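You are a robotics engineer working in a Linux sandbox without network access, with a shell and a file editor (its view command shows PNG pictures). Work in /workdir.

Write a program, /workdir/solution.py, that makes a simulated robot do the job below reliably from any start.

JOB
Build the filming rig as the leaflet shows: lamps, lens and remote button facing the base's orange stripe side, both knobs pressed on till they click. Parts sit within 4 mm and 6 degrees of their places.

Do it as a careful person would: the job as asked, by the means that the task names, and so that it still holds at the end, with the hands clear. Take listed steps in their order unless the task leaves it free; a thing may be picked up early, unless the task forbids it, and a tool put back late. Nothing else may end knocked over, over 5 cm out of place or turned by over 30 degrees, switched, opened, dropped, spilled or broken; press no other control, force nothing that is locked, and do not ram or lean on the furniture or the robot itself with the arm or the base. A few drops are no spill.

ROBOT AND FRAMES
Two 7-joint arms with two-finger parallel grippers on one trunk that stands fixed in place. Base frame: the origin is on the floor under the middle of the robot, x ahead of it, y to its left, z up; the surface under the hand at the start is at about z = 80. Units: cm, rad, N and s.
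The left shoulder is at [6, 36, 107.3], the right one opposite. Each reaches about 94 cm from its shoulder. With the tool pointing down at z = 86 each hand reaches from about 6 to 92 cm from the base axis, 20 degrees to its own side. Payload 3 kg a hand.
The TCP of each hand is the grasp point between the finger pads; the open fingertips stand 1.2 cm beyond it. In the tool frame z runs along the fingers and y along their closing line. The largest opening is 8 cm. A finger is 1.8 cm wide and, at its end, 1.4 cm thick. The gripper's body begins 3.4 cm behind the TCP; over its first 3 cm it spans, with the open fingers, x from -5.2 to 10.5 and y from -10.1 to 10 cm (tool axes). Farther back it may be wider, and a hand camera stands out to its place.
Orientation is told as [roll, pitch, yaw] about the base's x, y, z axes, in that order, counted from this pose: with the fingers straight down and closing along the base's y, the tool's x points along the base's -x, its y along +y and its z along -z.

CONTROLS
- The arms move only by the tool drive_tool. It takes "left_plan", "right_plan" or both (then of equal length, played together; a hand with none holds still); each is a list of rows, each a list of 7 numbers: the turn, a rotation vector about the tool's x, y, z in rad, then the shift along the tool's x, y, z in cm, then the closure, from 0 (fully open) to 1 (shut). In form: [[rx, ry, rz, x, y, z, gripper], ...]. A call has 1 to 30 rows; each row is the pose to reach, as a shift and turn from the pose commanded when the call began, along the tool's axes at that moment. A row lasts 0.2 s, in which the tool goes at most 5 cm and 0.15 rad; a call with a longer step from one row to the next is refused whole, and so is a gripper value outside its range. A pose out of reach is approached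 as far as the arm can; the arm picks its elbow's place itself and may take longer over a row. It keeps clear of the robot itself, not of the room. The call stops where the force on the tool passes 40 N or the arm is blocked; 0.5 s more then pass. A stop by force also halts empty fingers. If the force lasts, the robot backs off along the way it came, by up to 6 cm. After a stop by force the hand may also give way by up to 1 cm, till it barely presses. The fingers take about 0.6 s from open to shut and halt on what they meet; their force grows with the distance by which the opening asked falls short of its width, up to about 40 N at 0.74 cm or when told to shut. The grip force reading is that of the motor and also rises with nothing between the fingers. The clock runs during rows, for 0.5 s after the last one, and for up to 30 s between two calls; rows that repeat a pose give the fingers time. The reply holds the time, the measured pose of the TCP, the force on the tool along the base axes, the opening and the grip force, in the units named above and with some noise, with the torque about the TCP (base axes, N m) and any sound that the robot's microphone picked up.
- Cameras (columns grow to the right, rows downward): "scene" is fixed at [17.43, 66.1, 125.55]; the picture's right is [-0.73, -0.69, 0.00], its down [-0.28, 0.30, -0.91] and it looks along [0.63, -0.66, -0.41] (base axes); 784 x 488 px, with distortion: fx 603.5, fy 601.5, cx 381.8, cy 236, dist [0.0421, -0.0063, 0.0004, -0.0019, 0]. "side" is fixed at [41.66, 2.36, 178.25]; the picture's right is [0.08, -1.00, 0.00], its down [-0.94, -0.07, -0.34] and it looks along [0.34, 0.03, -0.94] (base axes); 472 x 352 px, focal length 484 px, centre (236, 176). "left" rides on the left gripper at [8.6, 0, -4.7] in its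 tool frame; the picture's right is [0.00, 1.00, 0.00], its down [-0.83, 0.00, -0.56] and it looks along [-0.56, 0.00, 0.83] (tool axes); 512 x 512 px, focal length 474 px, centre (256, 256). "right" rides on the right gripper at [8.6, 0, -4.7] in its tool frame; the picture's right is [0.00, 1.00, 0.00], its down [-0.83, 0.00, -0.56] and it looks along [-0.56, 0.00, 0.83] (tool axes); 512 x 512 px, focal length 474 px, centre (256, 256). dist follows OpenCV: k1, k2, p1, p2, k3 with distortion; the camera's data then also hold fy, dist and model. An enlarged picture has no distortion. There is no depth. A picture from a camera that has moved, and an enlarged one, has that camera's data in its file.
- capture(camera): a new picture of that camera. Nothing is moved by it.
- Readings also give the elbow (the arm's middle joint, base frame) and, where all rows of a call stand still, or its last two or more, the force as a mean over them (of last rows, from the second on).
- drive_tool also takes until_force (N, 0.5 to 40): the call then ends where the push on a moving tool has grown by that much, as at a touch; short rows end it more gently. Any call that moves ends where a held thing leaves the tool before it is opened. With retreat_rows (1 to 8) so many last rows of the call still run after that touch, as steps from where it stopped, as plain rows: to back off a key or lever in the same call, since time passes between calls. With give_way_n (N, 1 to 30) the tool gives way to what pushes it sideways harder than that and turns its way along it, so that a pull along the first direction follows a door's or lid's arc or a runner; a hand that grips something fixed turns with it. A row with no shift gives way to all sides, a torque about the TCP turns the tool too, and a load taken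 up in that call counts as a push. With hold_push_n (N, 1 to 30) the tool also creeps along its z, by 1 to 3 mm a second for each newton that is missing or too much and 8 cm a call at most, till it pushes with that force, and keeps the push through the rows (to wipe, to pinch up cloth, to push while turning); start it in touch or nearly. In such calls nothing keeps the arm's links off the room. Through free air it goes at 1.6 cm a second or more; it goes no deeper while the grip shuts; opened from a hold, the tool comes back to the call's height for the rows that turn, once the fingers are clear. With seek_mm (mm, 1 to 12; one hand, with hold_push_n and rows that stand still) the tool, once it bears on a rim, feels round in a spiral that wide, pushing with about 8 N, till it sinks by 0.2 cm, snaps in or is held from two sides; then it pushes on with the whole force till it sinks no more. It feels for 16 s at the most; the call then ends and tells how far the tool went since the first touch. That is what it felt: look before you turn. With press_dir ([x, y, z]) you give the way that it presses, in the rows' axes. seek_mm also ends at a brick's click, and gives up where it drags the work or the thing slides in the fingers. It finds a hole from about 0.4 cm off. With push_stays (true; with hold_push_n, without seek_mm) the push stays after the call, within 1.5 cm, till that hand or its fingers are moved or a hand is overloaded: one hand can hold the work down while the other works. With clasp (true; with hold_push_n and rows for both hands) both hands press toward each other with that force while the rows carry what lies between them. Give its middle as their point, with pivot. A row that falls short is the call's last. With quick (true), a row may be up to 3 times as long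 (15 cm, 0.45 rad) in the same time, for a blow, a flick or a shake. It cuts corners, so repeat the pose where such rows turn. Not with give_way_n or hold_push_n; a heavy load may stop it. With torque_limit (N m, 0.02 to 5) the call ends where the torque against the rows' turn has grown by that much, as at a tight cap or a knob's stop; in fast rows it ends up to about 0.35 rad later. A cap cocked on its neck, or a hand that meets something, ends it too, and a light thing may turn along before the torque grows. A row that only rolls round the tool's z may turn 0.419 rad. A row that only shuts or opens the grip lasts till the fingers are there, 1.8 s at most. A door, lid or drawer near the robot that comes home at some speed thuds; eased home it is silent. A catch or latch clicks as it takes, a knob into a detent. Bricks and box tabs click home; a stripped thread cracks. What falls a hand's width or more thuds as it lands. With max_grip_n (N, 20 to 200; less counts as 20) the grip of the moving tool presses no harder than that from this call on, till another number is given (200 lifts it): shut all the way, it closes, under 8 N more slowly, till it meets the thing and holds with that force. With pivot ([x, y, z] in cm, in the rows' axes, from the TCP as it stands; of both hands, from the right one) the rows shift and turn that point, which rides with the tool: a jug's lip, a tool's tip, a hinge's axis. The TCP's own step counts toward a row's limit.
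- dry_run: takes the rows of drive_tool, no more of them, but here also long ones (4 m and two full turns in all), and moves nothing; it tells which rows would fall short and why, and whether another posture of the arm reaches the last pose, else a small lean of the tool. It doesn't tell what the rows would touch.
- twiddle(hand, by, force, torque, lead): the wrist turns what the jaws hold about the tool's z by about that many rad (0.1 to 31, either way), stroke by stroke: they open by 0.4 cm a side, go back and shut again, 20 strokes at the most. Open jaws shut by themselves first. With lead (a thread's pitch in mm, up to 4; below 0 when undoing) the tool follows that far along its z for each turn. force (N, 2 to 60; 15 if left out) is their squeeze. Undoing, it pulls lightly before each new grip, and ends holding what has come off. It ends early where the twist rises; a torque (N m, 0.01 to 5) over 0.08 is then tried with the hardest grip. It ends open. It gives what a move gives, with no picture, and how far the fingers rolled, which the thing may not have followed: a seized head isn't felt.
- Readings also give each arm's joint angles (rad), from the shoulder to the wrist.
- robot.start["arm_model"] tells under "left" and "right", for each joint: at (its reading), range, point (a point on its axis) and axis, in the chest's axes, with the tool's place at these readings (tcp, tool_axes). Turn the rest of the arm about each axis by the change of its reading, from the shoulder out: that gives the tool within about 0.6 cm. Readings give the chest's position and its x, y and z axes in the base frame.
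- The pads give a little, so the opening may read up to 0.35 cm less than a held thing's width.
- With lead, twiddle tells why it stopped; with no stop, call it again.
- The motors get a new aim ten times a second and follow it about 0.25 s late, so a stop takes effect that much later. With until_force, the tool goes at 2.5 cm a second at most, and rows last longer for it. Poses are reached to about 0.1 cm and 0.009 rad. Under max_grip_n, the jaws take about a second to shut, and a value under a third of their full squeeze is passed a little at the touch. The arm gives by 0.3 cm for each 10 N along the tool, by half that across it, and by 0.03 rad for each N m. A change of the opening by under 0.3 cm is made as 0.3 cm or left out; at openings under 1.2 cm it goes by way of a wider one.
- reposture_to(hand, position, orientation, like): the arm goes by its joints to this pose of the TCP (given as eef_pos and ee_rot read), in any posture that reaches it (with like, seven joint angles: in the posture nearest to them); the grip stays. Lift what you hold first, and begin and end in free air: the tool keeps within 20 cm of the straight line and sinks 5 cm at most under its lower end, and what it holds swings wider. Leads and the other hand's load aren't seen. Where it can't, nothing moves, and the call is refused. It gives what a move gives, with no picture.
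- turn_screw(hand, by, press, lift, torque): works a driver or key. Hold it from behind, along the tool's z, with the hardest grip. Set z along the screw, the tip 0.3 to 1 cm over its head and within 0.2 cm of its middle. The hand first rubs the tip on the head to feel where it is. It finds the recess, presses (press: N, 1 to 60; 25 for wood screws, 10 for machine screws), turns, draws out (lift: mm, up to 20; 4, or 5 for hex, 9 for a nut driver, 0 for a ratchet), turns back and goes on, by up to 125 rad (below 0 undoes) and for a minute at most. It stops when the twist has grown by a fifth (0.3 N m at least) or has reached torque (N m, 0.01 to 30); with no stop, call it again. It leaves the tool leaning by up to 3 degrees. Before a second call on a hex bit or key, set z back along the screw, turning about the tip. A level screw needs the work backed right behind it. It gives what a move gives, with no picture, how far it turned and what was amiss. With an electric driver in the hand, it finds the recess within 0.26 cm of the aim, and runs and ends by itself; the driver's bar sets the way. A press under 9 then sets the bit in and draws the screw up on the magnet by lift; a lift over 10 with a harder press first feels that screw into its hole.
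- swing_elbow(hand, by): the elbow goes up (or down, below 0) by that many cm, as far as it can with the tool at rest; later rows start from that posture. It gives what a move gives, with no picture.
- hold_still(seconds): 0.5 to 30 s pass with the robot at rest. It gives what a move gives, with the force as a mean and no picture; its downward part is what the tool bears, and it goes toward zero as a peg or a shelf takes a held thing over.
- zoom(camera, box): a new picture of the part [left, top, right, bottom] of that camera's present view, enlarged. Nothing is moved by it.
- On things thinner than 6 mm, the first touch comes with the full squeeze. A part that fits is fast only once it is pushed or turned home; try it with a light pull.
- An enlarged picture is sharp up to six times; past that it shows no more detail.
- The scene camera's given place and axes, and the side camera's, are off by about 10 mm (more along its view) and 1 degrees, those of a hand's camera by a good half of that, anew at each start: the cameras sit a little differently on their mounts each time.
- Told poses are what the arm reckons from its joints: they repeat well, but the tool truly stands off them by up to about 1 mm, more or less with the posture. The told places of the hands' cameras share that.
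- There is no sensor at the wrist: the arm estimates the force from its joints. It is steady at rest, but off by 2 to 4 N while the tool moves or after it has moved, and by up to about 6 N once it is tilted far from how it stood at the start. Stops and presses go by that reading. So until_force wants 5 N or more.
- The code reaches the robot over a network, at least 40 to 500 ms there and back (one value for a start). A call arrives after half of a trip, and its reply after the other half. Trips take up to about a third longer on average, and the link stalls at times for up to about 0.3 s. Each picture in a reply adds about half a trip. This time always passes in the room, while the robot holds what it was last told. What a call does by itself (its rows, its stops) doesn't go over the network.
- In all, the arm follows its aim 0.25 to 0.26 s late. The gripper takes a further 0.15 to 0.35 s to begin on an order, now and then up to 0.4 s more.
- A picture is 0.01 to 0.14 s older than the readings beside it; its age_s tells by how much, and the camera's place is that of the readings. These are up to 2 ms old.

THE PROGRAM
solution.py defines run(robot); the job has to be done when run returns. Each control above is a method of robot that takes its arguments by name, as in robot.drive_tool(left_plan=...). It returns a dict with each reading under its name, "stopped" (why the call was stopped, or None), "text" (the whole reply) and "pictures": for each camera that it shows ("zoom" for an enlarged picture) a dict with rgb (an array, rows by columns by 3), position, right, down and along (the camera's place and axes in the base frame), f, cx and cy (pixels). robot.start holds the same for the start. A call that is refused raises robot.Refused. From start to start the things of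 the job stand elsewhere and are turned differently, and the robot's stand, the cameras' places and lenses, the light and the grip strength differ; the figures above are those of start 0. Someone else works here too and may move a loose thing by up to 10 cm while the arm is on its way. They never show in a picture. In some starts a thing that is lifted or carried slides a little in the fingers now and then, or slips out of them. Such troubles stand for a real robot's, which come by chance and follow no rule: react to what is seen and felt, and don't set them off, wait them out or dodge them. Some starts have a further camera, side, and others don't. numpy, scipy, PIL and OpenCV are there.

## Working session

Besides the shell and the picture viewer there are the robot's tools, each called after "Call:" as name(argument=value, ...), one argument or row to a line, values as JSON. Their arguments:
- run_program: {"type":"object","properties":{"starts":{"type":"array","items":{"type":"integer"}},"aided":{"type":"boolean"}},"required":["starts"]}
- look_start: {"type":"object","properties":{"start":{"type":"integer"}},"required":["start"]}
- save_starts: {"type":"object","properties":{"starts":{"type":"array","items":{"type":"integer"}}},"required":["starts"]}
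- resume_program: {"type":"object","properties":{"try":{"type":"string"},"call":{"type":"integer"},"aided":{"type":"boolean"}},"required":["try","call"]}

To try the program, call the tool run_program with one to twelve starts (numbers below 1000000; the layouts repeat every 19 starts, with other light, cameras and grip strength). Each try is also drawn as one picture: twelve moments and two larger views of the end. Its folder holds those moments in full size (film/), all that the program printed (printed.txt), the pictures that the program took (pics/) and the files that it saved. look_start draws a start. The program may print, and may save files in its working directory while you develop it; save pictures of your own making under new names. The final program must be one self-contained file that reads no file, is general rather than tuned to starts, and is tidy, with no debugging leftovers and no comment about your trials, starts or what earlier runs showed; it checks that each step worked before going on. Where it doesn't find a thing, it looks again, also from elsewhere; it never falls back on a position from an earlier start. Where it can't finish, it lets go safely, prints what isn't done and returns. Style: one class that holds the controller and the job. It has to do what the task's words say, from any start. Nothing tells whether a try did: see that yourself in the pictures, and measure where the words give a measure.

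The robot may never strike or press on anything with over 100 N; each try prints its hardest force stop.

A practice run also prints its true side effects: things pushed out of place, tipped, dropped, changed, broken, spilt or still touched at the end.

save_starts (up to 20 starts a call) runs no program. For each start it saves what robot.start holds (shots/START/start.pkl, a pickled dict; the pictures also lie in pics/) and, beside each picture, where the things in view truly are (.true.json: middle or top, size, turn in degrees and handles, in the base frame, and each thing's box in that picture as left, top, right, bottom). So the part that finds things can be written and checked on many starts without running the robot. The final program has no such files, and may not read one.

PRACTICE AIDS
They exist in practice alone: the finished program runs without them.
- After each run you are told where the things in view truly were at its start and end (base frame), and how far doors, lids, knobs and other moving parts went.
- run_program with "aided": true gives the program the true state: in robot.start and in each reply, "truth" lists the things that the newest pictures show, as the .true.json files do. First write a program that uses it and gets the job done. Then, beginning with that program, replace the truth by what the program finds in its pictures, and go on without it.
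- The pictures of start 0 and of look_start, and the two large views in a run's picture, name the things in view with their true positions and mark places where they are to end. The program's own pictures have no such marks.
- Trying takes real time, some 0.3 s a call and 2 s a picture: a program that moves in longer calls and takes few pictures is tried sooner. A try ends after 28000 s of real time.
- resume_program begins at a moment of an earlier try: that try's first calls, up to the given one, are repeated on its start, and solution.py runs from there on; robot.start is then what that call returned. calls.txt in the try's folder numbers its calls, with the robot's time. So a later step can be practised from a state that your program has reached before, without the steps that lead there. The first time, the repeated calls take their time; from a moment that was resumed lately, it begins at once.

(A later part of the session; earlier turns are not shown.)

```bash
        racked = PARTS[part.kind].racked and upward == 2 and self.in_rack(middle)
        support = self.floor + (0.4 if racked else 0 if on_mat else -0.5)
        miss = np.r_[support + part.form.half[upward] - middle[2],
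                     np.cross(part.pose[:3, upward], Z)[:2] * np.sign(part.pose[2, upward])]
        lever = middle - part.pose[:3, 3]
        slopes = np.array([np.r_[Z, np.cross(lever, Z)], np.r_[0 * X, X], np.r_[0 * X, Y]])
        spread = slopes @ part.cov @ slopes.T + np.diag([0.04, *[0.05 if racked else 0.004] * 2]) ** 2
        if abs(miss[0]) < 0.3 + 2 * spread[0, 0] ** 0.5 and norm(miss[1:]) < 0.15:
            gain = part.cov @ slopes.T @ np.linalg.inv(spread)
            part.pose, part.cov = nudge(part.pose, gain @ miss), part.cov - gain @ slopes @ part.cov

    def track(self, picture, thing, cov, least=0.4):
        """Brings a thing's pose up to date, and with it those of the parts that it bears. False if it isn't there."""
        found = observe(picture, thing.form, Record(pose=thing.pose, cov=cov), self.visible_things(thing))
        if not found or found.quality < least:
            return False
        self.carry_along(thing, found.pose @ inverse(thing.pose))
        thing.cov = found.cov
        return True

    def carry_along(self, thing, motion):
        thing.pose = motion @ thing.pose
        for part in self.things:
            if part.step and self.rig[part.step.parent] is thing:
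                self.carry_along(part, motion)

    def track_load(self, picture, hand):
        """Measures how the part sits in the fingers, where it may have slid or swung about their closing line."""
        part, axes = hand.load, np.kron(np.eye(2), picture.tool[:3, :3])
        for slide, swing in ((0.15, 0.04), (0.8, 0.3)):
            part.pose = picture.tool @ hand.grip
            if self.track(picture, part, axes @ doubt((slide, 0.04, slide), (0.015, swing, 0.015), hand.grip[:3, 3]) @ axes.T, 0.45):
                hand.grip = inverse(picture.tool) @ part.pose
                return
        raise RuntimeError(f'the {part.kind} is not to be seen in the fingers')

    def find_again(self, part):
        """Looks for a lost part around where it was last known, then over the whole table."""
        spot = np.r_[part.pose[:2, 3], self.floor]
        spots = [(spot, 0), (spot, -50), (spot, 45)] + [
            (np.array([x, y, self.floor]), 0) for x in (self.mat.pose[0, 3], 48) for y in self.mat.pose[1, 3] + np.array([28, 0, -28])]
        pictures = []
        for point, yaw in spots:
            hand = self.hands[int(point[1] < 0)]
            pictures = pictures[-2:] + [self.mask_fingers(self.view(hand, point, hand.side * yaw, 5, 42))]
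            self.pick_out(part.kind, pictures, True)
            if not part.lost:
                return
        raise RuntimeError(f'the {part.kind} is not to be found')

    # ------------------------------------------------------------ planning

    def stations(self, part):
        """Free spots on the mat, in front of the base, where a part can be stood and taken anew."""
        yaws = np.arange(0, 2 * np.pi / PARTS[part.kind].turns - 0.01, np.pi / 4)
        poses = np.array([self.rig['base'].pose @ shift([-9.5, y, 0]) @ turn(yaw * Z)
                          for y in (0, 6, -6, 12, -12) for yaw in yaws])
        return poses[clearance(poses, part.form.solids, self.visible_things(part)) > 0.8]

    def options(self, part, step):
        """The moves that bring a part to its seat, directly or by way of a station, with their total costs."""
        alike, obstacles, ways = symmetries(part.kind), self.obstacles(part), grasps(part.kind)
        yaws = alike[:PARTS[part.kind].turns]
        seats = self.rig[step.parent].pose @ step.seat @ yaws
        takes = [efforts(self.hands, part.pose @ alike, way, obstacles, 2.5, 2) + way.costs for way in ways]
        fits = [efforts(self.hands, seats, way, obstacles, step.depth + 1, 5) for way in ways]

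        def moves(places, puts, extra, station):
            for way, take, put in zip(ways, takes, puts):
                totals = take.min(1) + put.min(1) + extra
                for h, g in np.argwhere(np.isfinite(totals)):
                    yield Record(cost=totals[h, g], hand=self.hands[h], part=part, width=way.width, grasp=way.poses[g],
                                 alike=alike[take[h, :, g].argmin()], place=places[put[h, :, g].argmin()], station=station)

        found = list(moves(seats, fits, 0, False))
        if min((move.cost for move in found), default=9) > 3:
            places = (self.stations(part)[:, None] @ yaws).reshape(-1, 4, 4)
            puts = [efforts(self.hands, places, way, obstacles, 2.5, 2) for way in ways]
            onward = np.min([(put + way.costs + fit.min(1)[:, None]).min((0, 2)) for way, put, fit in zip(ways, puts, fits)], 0)
            onward = np.repeat(onward.reshape(-1, len(yaws)).min(1), len(yaws))
            found += moves(places, [put + onward[:, None] for put in puts], 1, True)
        return found

    def plan(self, step):
        parts = [thing for thing in self.things if thing.kind == step.kind and not thing.step]
        if all(part.lost for part in parts):
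            self.find_again(parts[0])
        moves = sorted((move for part in parts if not part.lost for move in self.options(part, step)), key=lambda move: move.cost)
        for move in moves[:25]:
            hand, take, put = move.hand, move.part.pose @ move.alike @ move.grasp, move.place @ move.grasp
            over = [within_reach(hand, shift((110 - tool[2, 3]) * Z) @ tool) for tool in (take, put)]
            if self.can_follow(hand, [over[0], take, over[0], over[1], put]):
                return move
        raise RuntimeError(f'no grasp brings the {step.kind} to its place')

    # ------------------------------------------------------------ handling

    def take(self, move):
        """Looks closely at the part, grasps it and lifts it clear. False if it isn't where it was thought to be."""
        hand, part = move.hand, move.part
        part.pose = planned = part.pose @ move.alike
        hand.opening = min(move.width + 1.6, 8)
        self.travel(hand, part.pose @ move.grasp @ shift(-7 * Z), settle=2)
        if not self.track(self.look(hand), part, part.cov + doubt(0.15, 0.04, -part.form.middle)):
            part.lost = True
            return False
        self.settle(part)
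        part.pose = nearest_alike(part.kind, part.pose, planned)
        if norm(difference(part.pose, planned) * [1, 1, 1, 5, 5, 5]) > 1.3:
            return False
        goal = part.pose @ move.grasp
        self.glide(hand, within_reach(hand, goal @ shift(-2.5 * Z), 0.3), pace=2.5)
        if not self.feel(hand, goal, 10, 0.5) and norm(difference(hand.aim, goal)[:3]) > 0.4:
            self.glide(hand, within_reach(hand, goal @ shift(-7 * Z)), pace=2)
            return False
        squeeze = PARTS[part.kind].squeeze
        self.jaws(hand, move.width - squeeze if squeeze else 0)
        if not -0.3 - (squeeze or 0) < self.width(hand) - move.width < 0.25:
            self.let_go(hand, move.width)
            return False
        hand.load, hand.grip, hand.span = part, inverse(move.grasp), move.width
        self.glide(hand, shift(2.5 * Z) @ hand.aim, pace=1.3)
        return True

    def let_go(self, hand, width):
        hand.load = None
        self.jaws(hand, min(width + 1.2, 8))
        self.glide(hand, within_reach(hand, hand.aim @ shift(-3 * Z), 0.3), within_reach(hand, hand.aim @ shift(-7 * Z)), pace=2.3, settle=2)

    def stand(self, hand, place):
        """Stands the part that the hand holds on the mat."""
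        part = hand.load
        self.travel(hand, shift(4 * Z) @ place @ inverse(hand.grip), settle=2)
        self.track_load(self.look(hand), hand)
        self.glide(hand, shift(0.8 * Z) @ place @ inverse(hand.grip), pace=2)
        self.feel(hand, shift(-0.3 * Z) @ place @ inverse(hand.grip), 5, 0.2)
        self.let_go(hand, hand.span)
        part.pose, part.cov = place, doubt(0.15, 0.03)
        part.lost = not self.track(self.look(hand), part, part.cov)
        self.settle(part)

    def insert(self, hand, step, place):
        """Slides the part that the hand holds into its seat."""
        part, parent = hand.load, self.rig[step.parent]
        yaw = inverse(parent.pose @ step.seat) @ place

        def tool_at(height):
            return parent.pose @ step.seat @ yaw @ shift(height * Z) @ inverse(hand.grip)

        def height():
            return (inverse(parent.pose @ step.seat) @ part.pose)[2, 3]

        def sight(slack):
            picture = self.look(hand)
            self.track_load(picture, hand)
            if not self.track(picture, parent, parent.cov + slack):
                raise RuntimeError(f'the {step.parent} is not where it was')
            return picture

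        self.travel(hand, tool_at(step.depth + 5), settle=2)
        sight(doubt(0.08, 0.01 if parent.step else 0.002))
        for attempt in range(4):
            self.glide(hand, tool_at(step.depth + 1), pace=2, settle=2)
            picture = sight(DRIFT)
            axis = parent.pose[:3, 2]
            mouth = inverse(picture.tool) @ shift(0 * Z) @ part.pose
            start = shift(tool_at(step.depth + 0.5)[:3] @ hand.grip[:, 3] - apply(picture.tool, mouth[:3, 3]) + picture.tool[:3, 3] - hand.aim[:3, 3]) @ hand.aim
            rows = shift(np.outer(-np.arange(0, step.depth + 1.2, 0.25), axis)) @ start
            self.drive(hand, np.r_[[start], rows], until_force=8)
            if height() > step.depth - 0.5:
                self.seek(hand, axis)
            if height() < step.depth - 0.5:
                self.feel(hand, shift(-(height() + 1.5) * axis) @ hand.aim, step.push, 0.2)
                return
            self.glide(hand, shift(1 * axis) @ hand.aim, pace=1)
        raise RuntimeError(f'the {step.name} does not go in')

    def seek(self, hand, axis):
        self.drive(hand, np.array([hand.aim] * 2), hold_push_n=10, seek_mm=3, press_dir=(-axis @ hand.aim[:3, :3]).tolist())
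        hand.aim = self.tool(hand)

    def assemble(self, step):
        for _ in range(8):
            move = self.plan(step)
            hand, part = move.hand, move.part
            if not self.take(move):
                continue
            if move.station:
                self.stand(hand, move.place)
                continue
            self.insert(hand, step, move.place)
            self.let_go(hand, move.width)
            parent = self.rig[step.parent]
            part.pose = nearest_alike(part.kind, part.pose, parent.pose @ step.seat)
            picture = self.look(hand)
            self.track(picture, parent, parent.cov + doubt(0.06, 0.01 if parent.step else 0.002))
            self.track(picture, part, doubt((0.08, 0.08, 0.4), 0.03))
            part.step, self.rig[step.name] = step, part
            return
        raise RuntimeError(f'the {step.name} could not be fitted')

    def build(self):
        self.survey()
        for step in STEPS:
            self.assemble(step)
        self.travel(self.working, self.working.home)


def run(robot):
    RigBuilder(robot).build()
E
cat > dev/harness.py <<'E'


# ================================================================ DEV HARNESS
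import pickle as _pk, time as _tm, traceback as _tb
np.set_printoptions(precision=3, suppress=True, linewidth=200)
_LOG = []; _F = [None]; _B = [None]; _N = [0]
def _w(*a):
    b = _B[0]
    if _F[0]: print(f"[{b.reading.get('time_s', 0):6.1f} c{_N[0]}]", *a, file=_F[0], flush=True)
def _snapthing(t): return dict(kind=t.kind, pose=t.pose.copy(), cov=t.cov, lost=t.lost, step=t.step and t.step.name)
def _state(b):
    return dict(things=[_snapthing(t) for t in b.things], floor=b.floor, mat=b.mat and b.mat.pose,
                hands=[{k: (v if k != 'load' else v and [t is v for t in b.things].index(True)) for k, v in vars(h).items()} for h in b.hands], working=b.working and b.working.name)
class _Spy:
    def __init__(s, r): s._r = r; s.start = r.start; s.Refused = r.Refused
    def __getattr__(s, n):
        f = getattr(s._r, n)
        def g(**k):
            _N[0] += 1
            try: r = f(**k)
            except Exception as e: _w('REFUSED', n, str(e)[:300]); raise
            if n == 'zoom':
                d = dict(r['pictures']['zoom']); d['jpg'] = cv2.imencode('.png', d.pop('rgb'))[1]
                _LOG.append(dict(data=d, cam=k['camera'], call=_N[0], state=_state(_B[0]), width=_B[0].reading[k['camera'] + '_grip_width'], fits=[], truth=r.get('truth')))
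                _w('picture', len(_LOG) - 1)
            elif n == 'dry_run':
                if 'every row is in reach' not in r['text']: _w('dry', r['text'][:260].replace('\n', ' '))
            else:
                h = 'left' if 'left_plan' in k else 'right'
                o = {a: b for a, b in k.items() if not a.endswith('_plan')}
                extra = [l for l in r['text'].split('\n') if any(w in l for w in ('sound', 'heard', 'click', 'thud', 'first touch', 'short'))]
                _w(n[:5], h[0], len(k.get(h + '_plan', [])), o or '', r[h + '_eef_pos'], 'F', r[h + '_contact_force'], 'w', r[h + '_grip_width'], (r['stopped'] or '')[:70], *extra)
            return r
        return g
def _wrap(name, after=None):
    f = getattr(RigBuilder, name)
    def g(self, *a, **k):
        t0 = _tm.process_time()
        try: r = f(self, *a, **k)
        except Exception as e:
            _w('EXC in', name, repr(e)); raise
        if after: after(self, r, _tm.process_time() - t0, *a)
        return r
    setattr(RigBuilder, name, g)
_obs = observe
def observe(picture, form, belief, others=()):
    r = _obs(picture, form, belief, others)
    kind = next((k for k, v in SHAPES.items() if v is form), 'fingers')
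    if _B[0] and _B[0].mat is not None:
        d = r and difference(r.pose, belief.pose)
        _w('  obs', kind, r and f'q{r.quality:.2f} s{r.share:.2f} d{d[:3].round(2)} {np.degrees(d[3:]).round(1)} sd{np.sqrt(np.diag(r.cov))[:3].round(2)}')
        if _LOG: _LOG[-1]['fits'].append(dict(kind=kind, prior=belief.pose, cov=belief.cov, pose=r and r.pose, q=r and r.quality))
    return r
def _deg(p): return np.degrees(difference(p, np.eye(4))[3:]).round(1)
def _after_survey(b, r, t):
    _w('survey cpu', round(t), 'floor', round(b.floor, 3), 'mat', b.mat.pose[:3, 3], 'eyes', *[difference(h.eye, h.mount) for h in b.hands])
    for t in b.things: _w('  ', t.kind, 'LOST' if t.lost else (apply(t.pose, t.form.middle).round(2), _deg(t.pose)))
def _after_plan(b, m, t, step):
    o = [(np.degrees(bearing(m.hand, p)[0][:2]).round(), round(np.degrees(bearing(m.hand, p)[1])), round(float(spare_reach(m.hand, p)), 1)) for p in (m.part.pose @ m.alike @ m.grasp, m.place @ m.grasp)]
    _w('PLAN', step.name, m.hand.name, f'cost {m.cost:.1f} w{m.width}', 'STATION' if m.station else '', m.grasp[:3, 3], *o[0], '->', *o[1], f'cpu {t:.1f}')
def _after_step(b, r, t, step):
    if step.name in b.rig:
        d = difference(inverse(b.rig[step.parent].pose) @ b.rig[step.name].pose, step.seat)
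        _w('DONE', step.name, d[:3].round(2), np.degrees(d[3:]).round(1), 'abs', apply(b.rig[step.name].pose, SHAPES[step.kind].middle).round(2), _deg(b.rig[step.name].pose))
_wrap('survey', _after_survey); _wrap('plan', _after_plan); _wrap('assemble', _after_step)
for _n in ('take', 'insert', 'stand', 'find_again'): _wrap(_n, (lambda n: lambda b, r, t, *a: _w('<', n, r if isinstance(r, (bool, np.bool_)) else ''))(_n))
def run(robot):
    _F[0] = open('trace.txt', 'w')
    b = _B[0] = RigBuilder(_Spy(robot))
    try: b.build()
    except Exception:
        _w(_tb.format_exc()); print('FAILED', _tb.format_exc()[-300:])
    finally:
        _pk.dump(dict(log=_LOG, end=_state(b)), open('log.pkl', 'wb'))
        print('time', b.reading['time_s'], 'done', len(b.rig) - 1)
E
cat > build.sh <<'E'
#!/bin/bash
cd /workdir
cat src/[a-e]_*.py > solution.py
[ "$1" = final ] || cat dev/harness.py >> solution.py
python3 -c "import ast;ast.parse(open('solution.py').read())" && wc -l solution.py
E
chmod +x build.sh; ./build.sh
```

```text
1251 solution.py
```

```bash
cd /workdir; ls; cat build.sh; wc -l src/* dev/harness.py; cat src/a_geometry.py src/b_shapes.py
```

```text
build.sh
dev
mont.py
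pics
runs
shots
solution.py
src
start0
v
#!/bin/bash
cd /workdir
cat src/[a-e]_*.py > solution.py
[ "$1" = final ] || cat dev/harness.py >> solution.py
python3 -c "import ast;ast.parse(open('solution.py').read())" && wc -l solution.py
   81 src/a_geometry.py
  181 src/b_shapes.py
  288 src/c_vision.py
  170 src/d_plan.py
  456 src/e_job.py
   75 dev/harness.py
 1251 total
"""Builds the filming rig with two arms, guided by the hand cameras.

Every part is known by its shape. Its pose is found by fitting that shape's edges and colours to pictures. A search
over grasps then picks a hand and a grip that reach both the part and its seat without touching anything else.
Units are cm, rad and N. A part's frame has its origin under its middle, z up, and its front toward -x.
"""
import itertools
from types import SimpleNamespace as Record

import cv2
import numpy as np
from scipy.optimize import least_squares
from scipy.spatial.transform import Rotation

X, Y, Z = np.eye(3)
CORNERS = np.array(list(itertools.product((-1, 1), repeat=3)))


# ---------------------------------------------------------------- geometry

def frame(rotation=np.eye(3), position=(0, 0, 0)):
    """A 4 x 4 pose, or a stack of them."""
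    out = np.zeros(np.broadcast_shapes(np.shape(rotation)[:-2], np.shape(position)[:-1]) + (4, 4))
    out[..., :3, :3], out[..., :3, 3], out[..., 3, 3] = rotation, position, 1
    return out


def shift(vector):
    return frame(position=vector)


def turn(vector):
    vector = np.asarray(vector, float)
    return frame(Rotation.from_rotvec(vector.reshape(-1, 3)).as_matrix().reshape(vector.shape + (3,)))


def inverse(pose):
    back = np.swapaxes(pose[..., :3, :3], -1, -2)
    return frame(back, -(back @ pose[..., :3, 3:])[..., 0])


def apply(pose, points):
    return points @ np.swapaxes(pose[..., :3, :3], -1, -2) + (pose[..., None, :3, 3] if pose.ndim > 2 else pose[:3, 3])


def nudge(pose, change):
    """Shifts a pose by change[:3] and turns it about its origin by change[3:], both along the outer axes."""
    return frame(turn(change[..., 3:6])[..., :3, :3] @ pose[..., :3, :3], pose[..., :3, 3] + change[..., :3])


def difference(pose, start):
    """The nudge that takes start to pose."""
    rotation = Rotation.from_matrix(pose[..., :3, :3] @ np.swapaxes(start[..., :3, :3], -1, -2))
    return np.concatenate([pose[..., :3, 3] - start[..., :3, 3], rotation.as_rotvec()], -1)


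def doubt(position, rotation, lever=(0, 0, 0)):
    """The covariance of a nudge, from its deviations; lever leads from the centre of turning to the origin."""
    root = np.diag(np.r_[np.broadcast_to(position, 3), np.broadcast_to(rotation, 3)]).astype(float)
    root[:3, 3:] = np.cross(root[3:, 3:], lever).T
    return root @ root.T


def norm(v):
    return np.linalg.norm(v, axis=-1)


def unit(v):
    return v / (norm(v)[..., None] + 1e-12)


def dot(a, b):
    return (a * b).sum(-1)


def between(a, b, step):
    """The middles of equal stretches from a to b, each about step long."""
    count = max(1, round(np.linalg.norm(np.subtract(b, a)) / step))
    return a + np.multiply.outer((np.arange(count) + 0.5) / count, np.subtract(b, a))


# ---------------------------------------------------------------- shapes
# A piece lists edge samples (point, tangent, the two faces' normals, bevel radius), flank samples of round pieces
# (point on the axis, axis, radius, outward slope, side), skin samples (point, normal, colour) and a solid box.

RED, TEAL, YELLOW, BLUE, ORANGE, GOLD, PALE, SILVER, DARK, SLATE = range(10)
COLOUR_RANGES = np.array([  # from and to, of log(red / green), log(blue / green) and log(brightness / 100)
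    [0.4, 1.3, -0.3, 0.3, -1, 1], [-1, -0.2, -0.25, 0.2, -1.2, 1], [0.03, 0.33, -1.6, -0.55, -0.6, 1],
    [-1, -0.25, 0.3, 0.9, -1, 1], [0.37, 0.9, -1.3, -0.35, -1, 1], [0, 0.33, -1, -0.35, -1.2, 1],
    [-0.12, 0.19, -0.3, 0.2, -0.25, 1], [-0.12, 0.17, -0.15, 0.2, -0.7, 1], [-0.17, 0.2, -0.15, 0.3, -3, -0.25],
    [-0.17, 0.11, 0, 0.3, -3, 0.35]])


def extent(*spans):
    """Middle and half size of a box; each span is (from, to) or a half size about zero."""
    low, high = np.array([(-s, s) if np.isscalar(s) else sorted(s) for s in spans], float).T
    return (low + high) / 2, (high - low) / 2


def line(a, b, normal, other=None, bevel=0.0, step=0.3):
    rest = np.r_[unit(np.subtract(b, a)), normal, normal if other is None else other, bevel]
    return [np.r_[p, rest] for p in between(a, b, max(step, norm(np.subtract(b, a)) / 30))]


def block(x, y, z, colour, bevel=0.04):
    middle, half = extent(x, y, z)
    inner, edges, skin = half - bevel, [], []
    for k, sign in itertools.product(range(3), (-1, 1)):
        along, a, b = np.roll(np.eye(3), -k, 0) * [[1], [sign], [1]]
        for side in (-b, b):
            centre = middle + (a + side) * inner
            edges += line(centre - along * inner, centre + along * inner, a, side, bevel)
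        for p, q in itertools.product(*(between(-d * inner, d * inner, max(0.5, d @ half / 5)) for d in (along, b))):
            skin.append(np.r_[middle + a * half + p + q, a, colour])
    return Record(edges=edges, flanks=[], skin=skin, solids=[np.r_[middle, half]])


def outline(x, y, z, normal):
    """The rim of a square hole or the border of a flat mark; the span along normal is a single level."""
    middle, half = extent(x, y, z)
    a, b = np.diag(half)[half > 0]
    corners = middle + np.array([a + b, a - b, -a - b, b - a, a + b])
    edges = sum((line(p, q, normal) for p, q in zip(corners, corners[1:])), [])
    return Record(edges=edges, flanks=[], skin=[], solids=[])


def lathe(profile, colour, at=(0, 0, 0), axis=Z, smooth=False):
    """A solid of revolution; the (radius, height) profile runs from its foot to its top."""
    profile = np.array([(0, profile[0][1]), *profile, (0, profile[-1][1])], float)
    normals = unit(np.diff(profile, axis=0))[:, ::-1] * [1, -1]
    count = int(np.clip(24 * profile[:, 0].max(), 12, 32))
    spokes = turn(np.outer(np.arange(count) * 2 * np.pi / count, axis))[:, :3, :3] @ Y
    edges, flanks, skin = [], [], []
    for (r, h), a, b in zip(profile[1:], normals, normals[1:]):
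        edges += [np.r_[at + r * s + h * axis, np.cross(axis, s), a[0] * s + a[1] * axis, b[0] * s + b[1] * axis,
                        -1e-6 * smooth] for s in spokes]
    for a, b, n in zip(profile, profile[1:], normals):
        skin += [np.r_[at + r * s + h * axis, n[0] * s + n[1] * axis, colour]
                 for r, h in between(a, b, 0.6) for s in spokes[::2] if norm(b - a) > 0.25]
        if n[0] > 0.3:
            flanks += [np.r_[at + h * axis, axis, r, n, side] for r, h in between(a, b, 0.3) for side in (-1, 1)]
    low, high = profile[[0, -1], 1]
    half = np.where(axis, (high - low) / 2, profile[:, 0].max())
    return Record(edges=edges, flanks=flanks, skin=skin, solids=[np.r_[at + axis * (low + high) / 2, half]])


def disc(radius, colour, at, axis):
    """A round mark: a button, or the mouth of a round hole."""
    return lathe([(radius, -0.02), (radius, 0.01)], colour, at, axis, smooth=True)


def shape(*pieces):
    """Joins pieces; each sample gets the number of the solid that it belongs to."""
    edges, flanks, skin, solids = [], [], [], []
    for piece in pieces:
        solids += piece.solids
        for rows, more in ((edges, piece.edges), (flanks, piece.flanks), (skin, piece.skin)):
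            rows += [np.r_[row, len(solids) - 1] for row in more]
    edges, solids = np.array(edges), np.array(solids)
    low, high = (solids[:, :3] - solids[:, 3:]).min(0), (solids[:, :3] + solids[:, 3:]).max(0)
    return Record(edges=edges, flanks=np.reshape(flanks, (-1, 11)), skin=np.array(skin), solids=solids,
                  middle=(low + high) / 2, half=(high - low) / 2, aspects=None)


def level(z):
    return z, z


def fingertips(opening):
    """The fingers' ends, with the edges that the hand's own camera sees, in the tool's frame."""
    pieces = []
    for side in (-1, 1):
        inside, seam, outside = side * (opening / 2 + np.array([0.25, 0.92, 1.43]))
        pad = block(0.9, (inside, seam), (-0.62, 0.9), DARK)
        shell = block(0.9, (seam, outside), (-0.62, 0.9), SILVER)
        pad.edges = [row for a, b in (([0.9, seam, -0.62], [0.9, seam, 0.9]), ([0.7, inside, 1.08], [0.7, seam, 1.08]),
                                      ([0.9, inside, -0.62], [0.9, seam, -0.62])) for row in line(a, b, X, -X, step=0.1)]
        shell.edges = line([0.9, outside, -0.62], [0.9, outside, 0.6], X, -X, step=0.2)
        pieces += [pad, shell]
    return shape(*pieces)


POST_SOCKETS = [(1.8, y) for y in (11, 0, -11)]
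SHAPES = {
    'base': shape(
        block(5, 15, (0, 1.6), SLATE, 0.45), block((-5.02, -4.9), 2, (0.5, 1.17), ORANGE, 0),
        lathe([(1.35, 1.6), (1.35, 3.6)], SLATE, (-2.6, 5.6, 0)), disc(1.05, DARK, (-2.6, 5.6, 3.6), Z),
        block((-3.58, -1.62), (-7.5, -3.7), (1.5, 3.2), SLATE, 0.08),
        outline((-3.28, -1.92), (-7.18, -4.02), level(3.2), Z),
        *[piece for x, y in POST_SOCKETS for piece in (
            block((x - 1.3, x + 1.3), (y - 1.3, y + 1.3), (1.5, 4), SLATE, 0.1),
            outline((x - 0.857, x + 0.857), (y - 0.857, y + 0.857), level(4), Z))]),
    'mat': shape(block(13.75, 39.45, (-0.5, 0), PALE)),
    'narrow rack': shape(block(11.5, 2.4, (0, 2), SLATE)),
    'wide rack': shape(block(9.5, 3.4, (0, 2), SLATE)),
    'microphone': shape(
        lathe([(0.9, 0), (0.9, 4.5)], DARK), lathe([(0.9, 4.5), (0.9, 6.9), (0.75, 7.3)], SILVER)),
    'remote': shape(block(0.6, 1.5, (0, 5.2), PALE, 0.2), disc(0.75, RED, (-0.63, 0, 3.8), -X)),
    'windshield': shape(
        lathe([(1.45, 0), (1.7, 0.4), (1.7, 2.8), (1.45, 3.6), (0.7, 4.1), (0.1, 4.2)], YELLOW, smooth=True),
        disc(1.05, DARK, (0, 0, 0), -Z)),
    'short post': shape(block(0.79, 0.79, (0, 7), GOLD)),
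    'long post': shape(block(0.79, 0.79, (0, 11), SILVER)),
    'cradle': shape(
        block(1.8, 3.1, (1.9, 3.5), DARK, 0.07), outline(1.5, 2.8, level(3.5), Z),
        block(1.29, 1.29, (0, 2), DARK, 0.08), outline(0.85, 0.85, level(0), -Z)),
    'camera': shape(
        block(1.39, 2.69, (0, 4.6), PALE, 0.33), disc(0.4, RED, (0, 1.4, 4.65), Z),
        lathe([(1.18, 1.39), (1.18, 2.18)], DARK, (0, -0.8, 3), -X)),
    'lamp': shape(
        block(1.3, 2.8, (0, 6.2), PALE, 0.1), outline(0.85, 0.85, level(0), -Z),
        block((1.2, 3.35), 2.3, (0, 2.8), PALE), outline((1.3, 3.03), 1.95, level(2.8), Z),
        lathe([(0.3, 6.2), (0.3, 6.85), (0.2, 7)], SILVER, (0.1, 0, 0)),
        block((-2.05, -1.3), 2, (0, 0.45), PALE),
        *[block(x, side * np.array(y), (0, 5.8), PALE)
          for side in (-1, 1) for x, y in (((-2.05, -1.3), (2.4, 2.8)), ((-2.05, -1.73), (2, 2.4)))]),
    'battery': shape(block(0.8, 1.9, (0, 5.2), TEAL, 0.16), block(0.81, 1.91, (4.4, 4.8), PALE, 0)),
    'orange filter': shape(block(0.15, 2.34, (0, 5.6), ORANGE), block(0.15, 1.2, (5.5, 7.8), ORANGE)),
    'blue filter': shape(block(0.15, 2.34, (0, 5.6), BLUE), block(0.15, 1.2, (5.5, 7.8), BLUE)),
    'knob': shape(lathe([(0.9, 0), (0.9, 1.4), (0.8, 1.5)], RED), disc(0.42, DARK, (0, 0, 0), -Z)),
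}


def hidden(points, eye, solids):
    """For each point and each box (middle, half size): does the box hide the point from eye?"""
    ray = (eye - points)[:, None] + 1e-9
    middle, width = (solids[:, :3] - points[:, None]) / ray, np.abs(solids[:, 3:] / ray)
    enter, leave = (middle - width).max(2), (middle + width).min(2)
    return (leave - np.maximum(enter, 0) > 0.001) & (enter < 1)


def in_sight(form, eye, rows, weights):
    """The rows (point first, solid's number last) that weigh and that no other solid of the form hides."""
    rows, weights = rows[weights > 0.02], weights[weights > 0.02]
    clear = ~(hidden(rows[:, :3], eye, form.solids) & (rows[:, -1:] != np.arange(len(form.solids)))).any(1)
    return np.c_[rows[clear, :-1], weights[clear]]


def edges_seen(form, eye):
    """Rows of point, tangent and weight for the outlines and creases that show from eye."""
    e, f = form.edges, form.flanks
    point, a, b, bevel = e[:, :3], e[:, 6:9], e[:, 9:12], e[:, 12]
    fa, fb = dot(eye - point, a) - bevel, dot(eye - point, b) - bevel
    border = fa * fb < 0
    normal = unit(np.where(border[:, None], a * np.abs(fb)[:, None] + b * np.abs(fa)[:, None], a + b))
    crease = (fa > 0) * (bevel >= 0) * np.where(dot(a, b) > 0.99, 1, 0.5) / (1 + (180 * bevel / norm(eye - point)) ** 2)
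    axis, (radius, outward, upward, side) = f[:, 3:6], f[:, 6:10].T[..., None]
    height = dot(eye - f[:, :3], axis)[:, None]
    across = eye - f[:, :3] - height * axis
    cos = (radius - upward * height / outward) / (norm(across)[:, None] + 1e-9)
    spoke = cos * unit(across) + side * np.sqrt(np.clip(1 - cos ** 2, 0, 1)) * np.cross(axis, unit(across))
    rows = np.r_[np.c_[point + normal * bevel[:, None], e[:, 3:6], e[:, -1]],
                 np.c_[f[:, :3] + spoke * radius, axis * outward - spoke * upward, f[:, -1]]]
    return in_sight(form, eye, rows, np.r_[np.where(border, 1, crease), np.abs(cos[:, 0]) < 0.95])


def skin_seen(form, eye):
    """Rows of point, colour and weight for the faces that show from eye."""
    facing = dot(unit(eye - form.skin[:, :3]), form.skin[:, 3:6])
    return in_sight(form, eye, form.skin[:, [0, 1, 2, 6, 7]], facing * (facing > 0.2))
```

```bash
cd /workdir; cat src/c_vision.py
```

```text
# ---------------------------------------------------------------- vision

RANDOM = np.random.default_rng(0)
OUTLOOKS = unit(RANDOM.standard_normal((300, 3)))
RESTS = turn(np.pi / 2 * np.array([0 * X, X, -X, Y, -Y, 2 * X]))
DRIFT = doubt(0.04, 0.002)


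def picture_from(data):
    """Prepares a picture: its gradient less the soft shading, the distance to edges by direction, and its colours."""
    soft = cv2.GaussianBlur(data['rgb'].astype(np.float32), (0, 0), 0.8)
    unruled = np.sqrt(np.minimum(cv2.morphologyEx(soft, cv2.MORPH_CLOSE, np.ones((5, 5))), 1.13 * soft) + 20)
    slope = np.array([cv2.Sobel(unruled, cv2.CV_32F, *order, scale=2.75) for order in ((1, 0), (0, 1))])
    shading = np.array([cv2.GaussianBlur(g, (0, 0), 4) for g in slope])
    gx, gy = slope * np.clip(1 - (slope * shading).sum(0) / ((slope ** 2).sum(0) + 1e-6), 0, 1)
    size = np.hypot(gx, gy)
    grain = float(np.median(size.max(2)))
    dx, dy = (np.take_along_axis(g, size.argmax(2)[..., None], 2)[..., 0] for g in (gx, gy))
    ridges = cv2.Canny(*(np.int16(100 * g) for g in (dx, dy)), 300 * grain + 70, 450 * grain + 100, L2gradient=True)
    heading = np.arctan2(dx, -dy) * 8 / np.pi
    distance = [cv2.distanceTransform(np.uint8((ridges == 0) | (np.abs((heading - k + 4) % 8 - 4) > 1.1)),
                                      cv2.DIST_L2, 3) for k in range(8)]
    red, green, blue = np.log(soft + 8).transpose(2, 0, 1)
    hue = np.array([red - green, blue - green, np.log(soft.max(2) / 100 + 0.08)])
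    leeway = np.float32([0.05, 0.07, 0.2])[:, None, None]
    colours = [1 / (1 + (((hue - np.clip(hue, bounds[::2], bounds[1::2])) / leeway) ** 2).sum(0))
               for bounds in np.float32(COLOUR_RANGES)[..., None, None]]
    return Record(gx=gx, gy=gy, grain=grain, bold=np.uint8(size.max(2) > 9), distance=np.array(distance),
                  colours=np.array(colours), free=np.pad(np.ones(np.subtract(ridges.shape, 8), bool), 4),
                  lens=np.array([[data['f'], 0, data['cx'] - 0.5], [0, data['f'], data['cy'] - 0.5], Z]), f=data['f'])


def project(picture, points):
    """Pixels and depths of points in the robot's frame."""
    rays = apply(inverse(picture.camera), points) @ picture.lens.T
    depth = np.maximum(rays[:, 2], 0.1)
    return rays[:, :2] / depth[:, None], depth


def cell(picture, column, row):
    """The index of a pixel in the flattened picture; what lies outside lands on the border, which isn't free."""
    height, width = picture.free.shape
    return np.int32(np.clip(row + 0.5, 0, height - 1)) * width + np.int32(np.clip(column + 0.5, 0, width - 1))


def shown(picture, points, others=()):
    """Which points does the picture show, given the other things that may stand in between?"""
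    clear = picture.free.take(cell(picture, *project(picture, points)[0].T))
    eye, target = picture.camera[:3, 3], points.mean(0) if len(points) else 0 * X
    for other in others:
        local = inverse(other.pose)
        aside = norm(np.cross(apply(other.pose, other.form.middle) - eye, unit(target - eye)))
        if clear.any() and aside < norm(other.form.half) + norm(points - target).max():
            clear[clear] = ~hidden(apply(local, points[clear]), apply(local, eye), other.form.solids).any(1)
    return clear


def steps_across(picture, points, tangents, reach):
    """Looks across edge samples, within reach, for the strongest steps in brightness or colour.

    Gives how each sample's offset grows as it is moved, the pixels to a cm, and the steps' offsets and strengths.
    """
    pixels, depth = project(picture, points)
    along = unit(project(picture, points + 0.01 * tangents)[0] - pixels)
    normal, scale = along[:, ::-1] * [1, -1], picture.f / depth
    span = int(np.clip(reach * np.median(scale), 3, 40)) + 1
    grid = pixels[:, None] + np.arange(-span, span + 1)[:, None] * normal[:, None]
    grids = [np.float32(grid + k * along[:, None]) for k in (-1.5, 0, 1.5)]
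    gx, gy = (sum(cv2.remap(g, at, None, cv2.INTER_LINEAR) for at in grids) / 3 for g in (picture.gx, picture.gy))
    nx, ny = normal.T[:, :, None, None]
    step, aslant = norm(gx * nx + gy * ny), norm(gx * ny - gy * nx)
    before, middle, after = step[:, :-2], step[:, 1:-1], step[:, 2:]
    peak = np.maximum(middle - 2 * aslant[:, 1:-1] - 1.5 * picture.grain, 0) * (middle > before) * (middle >= after)
    offset = np.arange(1 - span, span) + 0.5 * (before - after) / np.minimum(before - 2 * middle + after, -1e-6)
    best = np.argsort(-peak, 1)[:, :5]
    peak, offset = np.take_along_axis(peak, best, 1), np.take_along_axis(offset, best, 1)
    push = np.c_[normal, dot(normal, picture.lens[:2, 2] - pixels) / picture.f] @ picture.camera[:3, :3].T
    return push, scale, np.where(peak > 0, offset, 0) / scale[:, None], peak / (peak + 2)


def fit(picture, form, pose, belief, others=(), reaches=(0.15, 0.08, 0.05)):
    """Draws a pose onto the picture's edges, held by the belief's pose and covariance. None if too little shows.

    A seventh unknown lets the form swell a little, so that its apparent size isn't trusted beyond its known size.
    """
    stiffness = np.diag(np.r_[np.zeros(6), (norm(form.half) / 0.02) ** 2])
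    stiffness[:6, :6] = np.linalg.inv(belief.cov)
    for reach in reaches:
        rows = edges_seen(form, apply(inverse(pose), picture.camera[:3, 3]))
        whole, rows = rows[:, 6].sum(), rows[shown(picture, apply(pose, rows[:, :3]), others)]
        if len(rows) < 10:
            return None
        arm, tangents, outward = np.array([rows[:, :3], rows[:, 3:6], rows[:, :3] - form.middle]) @ pose[:3, :3].T
        push, scale, offsets, strengths = steps_across(picture, arm + pose[:3, 3], tangents, 1.5 * reach)
        slopes = np.c_[push, np.cross(arm, push), dot(outward, push)]
        strain, change = np.r_[difference(pose, belief.pose), 0], np.zeros(7)
        for tightness in (1, 0.85, 0.7, 0.6, 0.5):
            width = np.maximum(reach * tightness, 1.4 / scale)[:, None]
            votes = strengths / (1 + (2 * (offsets - (slopes @ change)[:, None]) / width) ** 2) ** 2
            best = np.arange(len(rows)), votes.argmax(1)
            weights = votes[best] * rows[:, 6] / (0.03 ** 2 + (0.7 / scale) ** 2)
            information = slopes.T @ (slopes * weights[:, None]) + stiffness
            change = np.linalg.solve(information, slopes.T @ (weights * offsets[best]) - stiffness @ strain)
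        pose = nudge(pose, change)
    misses = (offsets - (slopes @ change)[:, None]) / np.maximum(0.06, 1.3 / scale)[:, None]
    edge = np.average((np.minimum(2 * strengths, 1) / (1 + misses ** 4)).max(1), weights=rows[:, 6])
    quality, strain = edge * colour_match(picture, form, pose, others), difference(pose, belief.pose)
    return Record(form=form, pose=pose, cov=np.linalg.inv(information)[:6, :6], share=rows[:, 6].sum() / whole,
                  quality=quality,
                  evidence=rows[:, 6].sum() * (quality - 0.3) - 0.3 * strain @ stiffness[:6, :6] @ strain)


def colour_match(picture, form, pose, others):
    """How well the faces in view have their colours, from 0.1 to 1; small marks weigh more than their area."""
    skin = skin_seen(form, apply(inverse(pose), picture.camera[:3, 3]))
    skin = skin[shown(picture, apply(pose, skin[:, :3]), others)]
    colours, cells = np.int32(skin[:, 3]), cell(picture, *project(picture, apply(pose, skin[:, :3]))[0].T)
    weights = skin[:, 4] / (np.bincount(colours, skin[:, 4])[colours] + 3) ** 0.3
    matched = picture.colours.take(colours * picture.free.size + cells) @ weights
    return 0.1 + 0.9 * (matched + 0.2) / (weights.sum() + 0.4)


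def aspects(form):
    """For each outlook: 40 edge points, the same a little along their edges, and 20 skin points; and their colours."""
    def thinned(rows, count):
        total = np.cumsum(rows[:, -1]) / rows[:, -1].sum()
        return rows[np.searchsorted(total, (np.arange(count) + 0.5) / count)]

    if form.aspects is None:
        eyes = form.middle + 30 * OUTLOOKS
        edges = np.array([thinned(edges_seen(form, eye), 40) for eye in eyes])
        skin = np.array([thinned(skin_seen(form, eye), 20) for eye in eyes])
        points = np.concatenate([edges[..., :3], edges[..., :3] + 0.05 * edges[..., 3:6], skin[..., :3]], 1)
        form.aspects = np.float32(np.insert(points, 3, 1, 2).transpose(0, 2, 1).copy()), np.int32(skin[..., 3])
    return form.aspects


def likeness(picture, form, poses, slack):
    """A quick score, from 0 to 1, of how well each pose matches the picture to within slack (cm)."""
    if len(poses) > 1000:
        return np.concatenate([likeness(picture, form, half, slack) for half in np.array_split(poses, 2)])
    points, colours = aspects(form)
    relative = inverse(picture.camera) @ poses
    outlook = (np.float32(inverse(relative)[:, :3, 3] - form.middle) @ np.float32(OUTLOOKS.T)).argmax(1)
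    column, row, depth = (np.float32(picture.lens @ relative[:, :3]) @ points[outlook]).transpose(1, 0, 2)
    depth = np.maximum(depth, 1)
    column, row = column / depth, row / depth
    cells = cell(picture, column, row)
    free = picture.free.take(cells)
    heading = np.int32(np.arctan2(row[:, 40:80] - row[:, :40], column[:, 40:80] - column[:, :40]) * 8 / np.pi + 8.5) & 7
    miss = picture.distance.take(heading * picture.free.size + cells[:, :40]) / (1 + slack * picture.f / depth[:, :40])
    colour = picture.colours.take(colours[outlook] * picture.free.size + cells[:, 80:])
    return (np.where(free[:, :40], 1 / (1 + miss * miss), 0.35).mean(1)
            * (0.2 + 0.8 * np.where(free[:, 80:], colour, 0.5).mean(1)))


def distinct(form, poses, scores, count, gap):
    """The best poses, none within gap of a better one."""
    marks, scores, chosen = apply(poses, form.middle + np.diag(form.half)), np.array(scores), []
    while len(chosen) < count and scores.max() > 0:
        chosen.append(scores.argmax())
        scores[norm(marks - marks[chosen[-1]]).max(1) < gap] = 0
    return poses[chosen]


def home_in(pictures, form, poses, step, count):
    """Climbs from the likeliest poses by random nudges of covariance step. Returns the distinct tops, best first."""
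    poses = distinct(form, poses, sum(likeness(p, form, poses, 0.25) for p in pictures), count, 0.4)
    for size, slack in ((1, 0.2), (0.7, 0.14), (0.45, 0.1), (0.25, 0.05)):
        changes = size * RANDOM.standard_normal((len(poses), 70, 6)) @ np.linalg.cholesky(step).T
        changes[:, 0] = 0
        trials = nudge(poses[:, None], changes)
        scores = sum(likeness(p, form, trials.reshape(-1, 4, 4), slack) for p in pictures).reshape(len(poses), -1)
        poses = trials[np.arange(len(poses)), scores.argmax(1)]
    return distinct(form, poses, scores.max(1), count, 0.15)


def observe(picture, form, belief, others=()):
    """The best fit of a form near where it is believed to be, or None if too little of that place shows."""
    first = fit(picture, form, belief.pose, belief, others, (0.3, 0.15, 0.08, 0.05))
    if first is None:
        return None
    poses = nudge(belief.pose, 1.3 * RANDOM.standard_normal((1500, 6)) @ np.linalg.cholesky(belief.cov).T)
    fits = [fit(picture, form, pose, belief, others) for pose in home_in([picture], form, poses, belief.cov / 6, 8)[:3]]
    return max(filter(None, [first, *fits]), key=lambda found: found.evidence)


def inside(thing, points, margin=0.0):
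    local = apply(inverse(thing.pose), points)[..., None, :] - thing.form.solids[:, :3]
    return (np.abs(local) < thing.form.solids[:, 3:] + margin).all(-1).any(-1)


def resting(form, picture, pixels, floor, rests):
    """Poses of the form on the floor (z), randomly turned, with its middle on these pixels; upright most often."""
    count = len(pixels)
    rays = np.c_[pixels, np.ones(count)] @ (picture.camera[:3, :3] @ np.linalg.inv(picture.lens)).T
    rest = rests[RANDOM.integers(len(rests), size=count) * (RANDOM.random(count) < 0.7)]
    drop = floor + np.abs(rest[:, 2, :3]) @ form.half - picture.camera[2, 3]
    middles = picture.camera[:3, 3] + rays * (drop / np.minimum(rays[:, 2], -0.2))[:, None]
    return shift(middles) @ turn(np.outer(RANDOM.uniform(0, 2 * np.pi, count), Z)) @ rest @ shift(-form.middle)


def silhouette(picture, pose, solids):
    """Which pixels do these boxes cover?"""
    mask = np.zeros(picture.free.shape, np.uint8)
    for solid in solids:
        pixels, depth = project(picture, apply(pose, solid[:3] + solid[3:] * CORNERS))
        if depth.min() > 1:
            cv2.fillConvexPoly(mask, cv2.convexHull(np.int32(pixels + 0.5)), 1)
    return mask > 0


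def unexplained(picture, others):
    """The picture with its colours faded where it shows a part that is already known."""
    known = np.zeros_like(picture.free)
    for other in others:
        if other.form.half.max() < 8:
            known |= silhouette(picture, other.pose, other.form.solids)
    return Record(**{**vars(picture), 'colours': picture.colours * np.float32(1 - 0.7 * known)})


def leads(picture, form, floor, rests, allowed):
    """The few spots where a picture is most like the form, among those with its colour and near a bold edge."""
    colour = np.bincount(np.int32(form.skin[:, 6])).argmax()
    reach = int(2.5 * np.median(form.half) * picture.f / (picture.camera[2, 3] - floor)) + 10
    likely = cv2.dilate(np.uint8(cv2.blur(picture.colours[colour], (5, 5)) > 0.5), np.ones((9, 9)))
    pixels = np.argwhere(likely * cv2.dilate(picture.bold, np.ones((reach, reach))) * picture.free)[:, ::-1]
    pixels = pixels[RANDOM.integers(max(len(pixels), 1), size=min(16000, 8 * len(pixels)))]
    poses = resting(form, picture, pixels, floor, rests)
    middles = poses[:, :3] @ np.r_[form.middle, 1]
    poses, middles = poses[allowed(middles)], middles[allowed(middles)]
    scores, seeds = likeness(picture, form, poses, 0.3), []
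    while len(seeds) < 16 and scores.max(initial=0) > 0.2:
        seeds.append(scores.argmax())
        scores *= np.where(norm(middles - middles[seeds[-1]]) < 2, 0.85, 1)
        scores[seeds] = 0
    if not seeds:
        return []
    poses = home_in([picture], form, poses[seeds], stride(form), 16)
    return [Record(middle=apply(pose, form.middle), score=score, picture=picture)
            for pose, score in zip(poses, likeness(picture, form, poses, 0.1))]


def stride(form):
    return doubt((0.3, 0.3, 0.2), (0.05, 0.05, 0.35 / norm(form.half[:2])), -form.middle)


def confirm(pictures, form, pose, others):
    """Refines a guess through all pictures, and sums up how well those that ought to show it bear it out."""
    place = Record(form=form, pose=pose, cov=doubt(0.25, 0.06, -form.middle), evidence=0, quality=0)
    shares = 0.2
    for picture in pictures:
        found = fit(picture, form, place.pose, place, others, (0.25, 0.12, 0.06))
        if found and found.share > 0.2:
            place.evidence += found.evidence
            place.quality += (found.quality - place.quality) * found.share / (shares + found.share)
            shares += found.share
            if found.quality > 0.35:
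                place.pose, place.cov = found.pose, found.cov + DRIFT
    return place


def best_way_round(pictures, form, poses, others):
    """The best of these poses, or of its half turns about the form's main solid, which may look much alike."""
    def best_of(guesses):
        return max((confirm(pictures, form, pose, others) for pose in guesses), key=lambda place: place.evidence)

    flips = shift(form.solids[0, :3]) @ turn(np.pi * np.array([0 * X, X, Y, Z])) @ shift(-form.solids[0, :3])
    return best_of(best_of(poses).pose @ flips)


def search(pictures, form, floor, others, rests=RESTS, allowed=lambda middles: middles[:, 0] > 0):
    """Places where the pictures may show the form, best first, leaving aside the other things."""
    pictures = [unexplained(picture, others) for picture in pictures]
    spots = sorted((spot for p in pictures for spot in leads(p, form, floor, rests, allowed)), key=lambda s: -s.score)
    tried, places = [], []
    for spot in spots:
        if len(places) < 6 and spot.score > 0.65 * spots[0].score and all(norm(spot.middle - t) > 1.2 for t in tried):
            pixel, depth = project(spot.picture, spot.middle[None])
            pixels = pixel + RANDOM.standard_normal((4000, 2)) * max(0.6, form.half.max() / 8) * spot.picture.f / depth
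            views = [p for p in pictures if p.free.take(cell(p, *project(p, spot.middle[None])[0].T))]
            poses = resting(form, spot.picture, pixels, floor, rests)
            poses = home_in(views or [spot.picture], form, poses, stride(form), 16)
            places.append(best_way_round(pictures, form, poses[:2], others))
            tried += [spot.middle, apply(places[-1].pose, form.middle)]
    return sorted(places, key=lambda place: -place.evidence * (1 if abs(place.pose[2, 2]) > 0.9 else 0.6))
```

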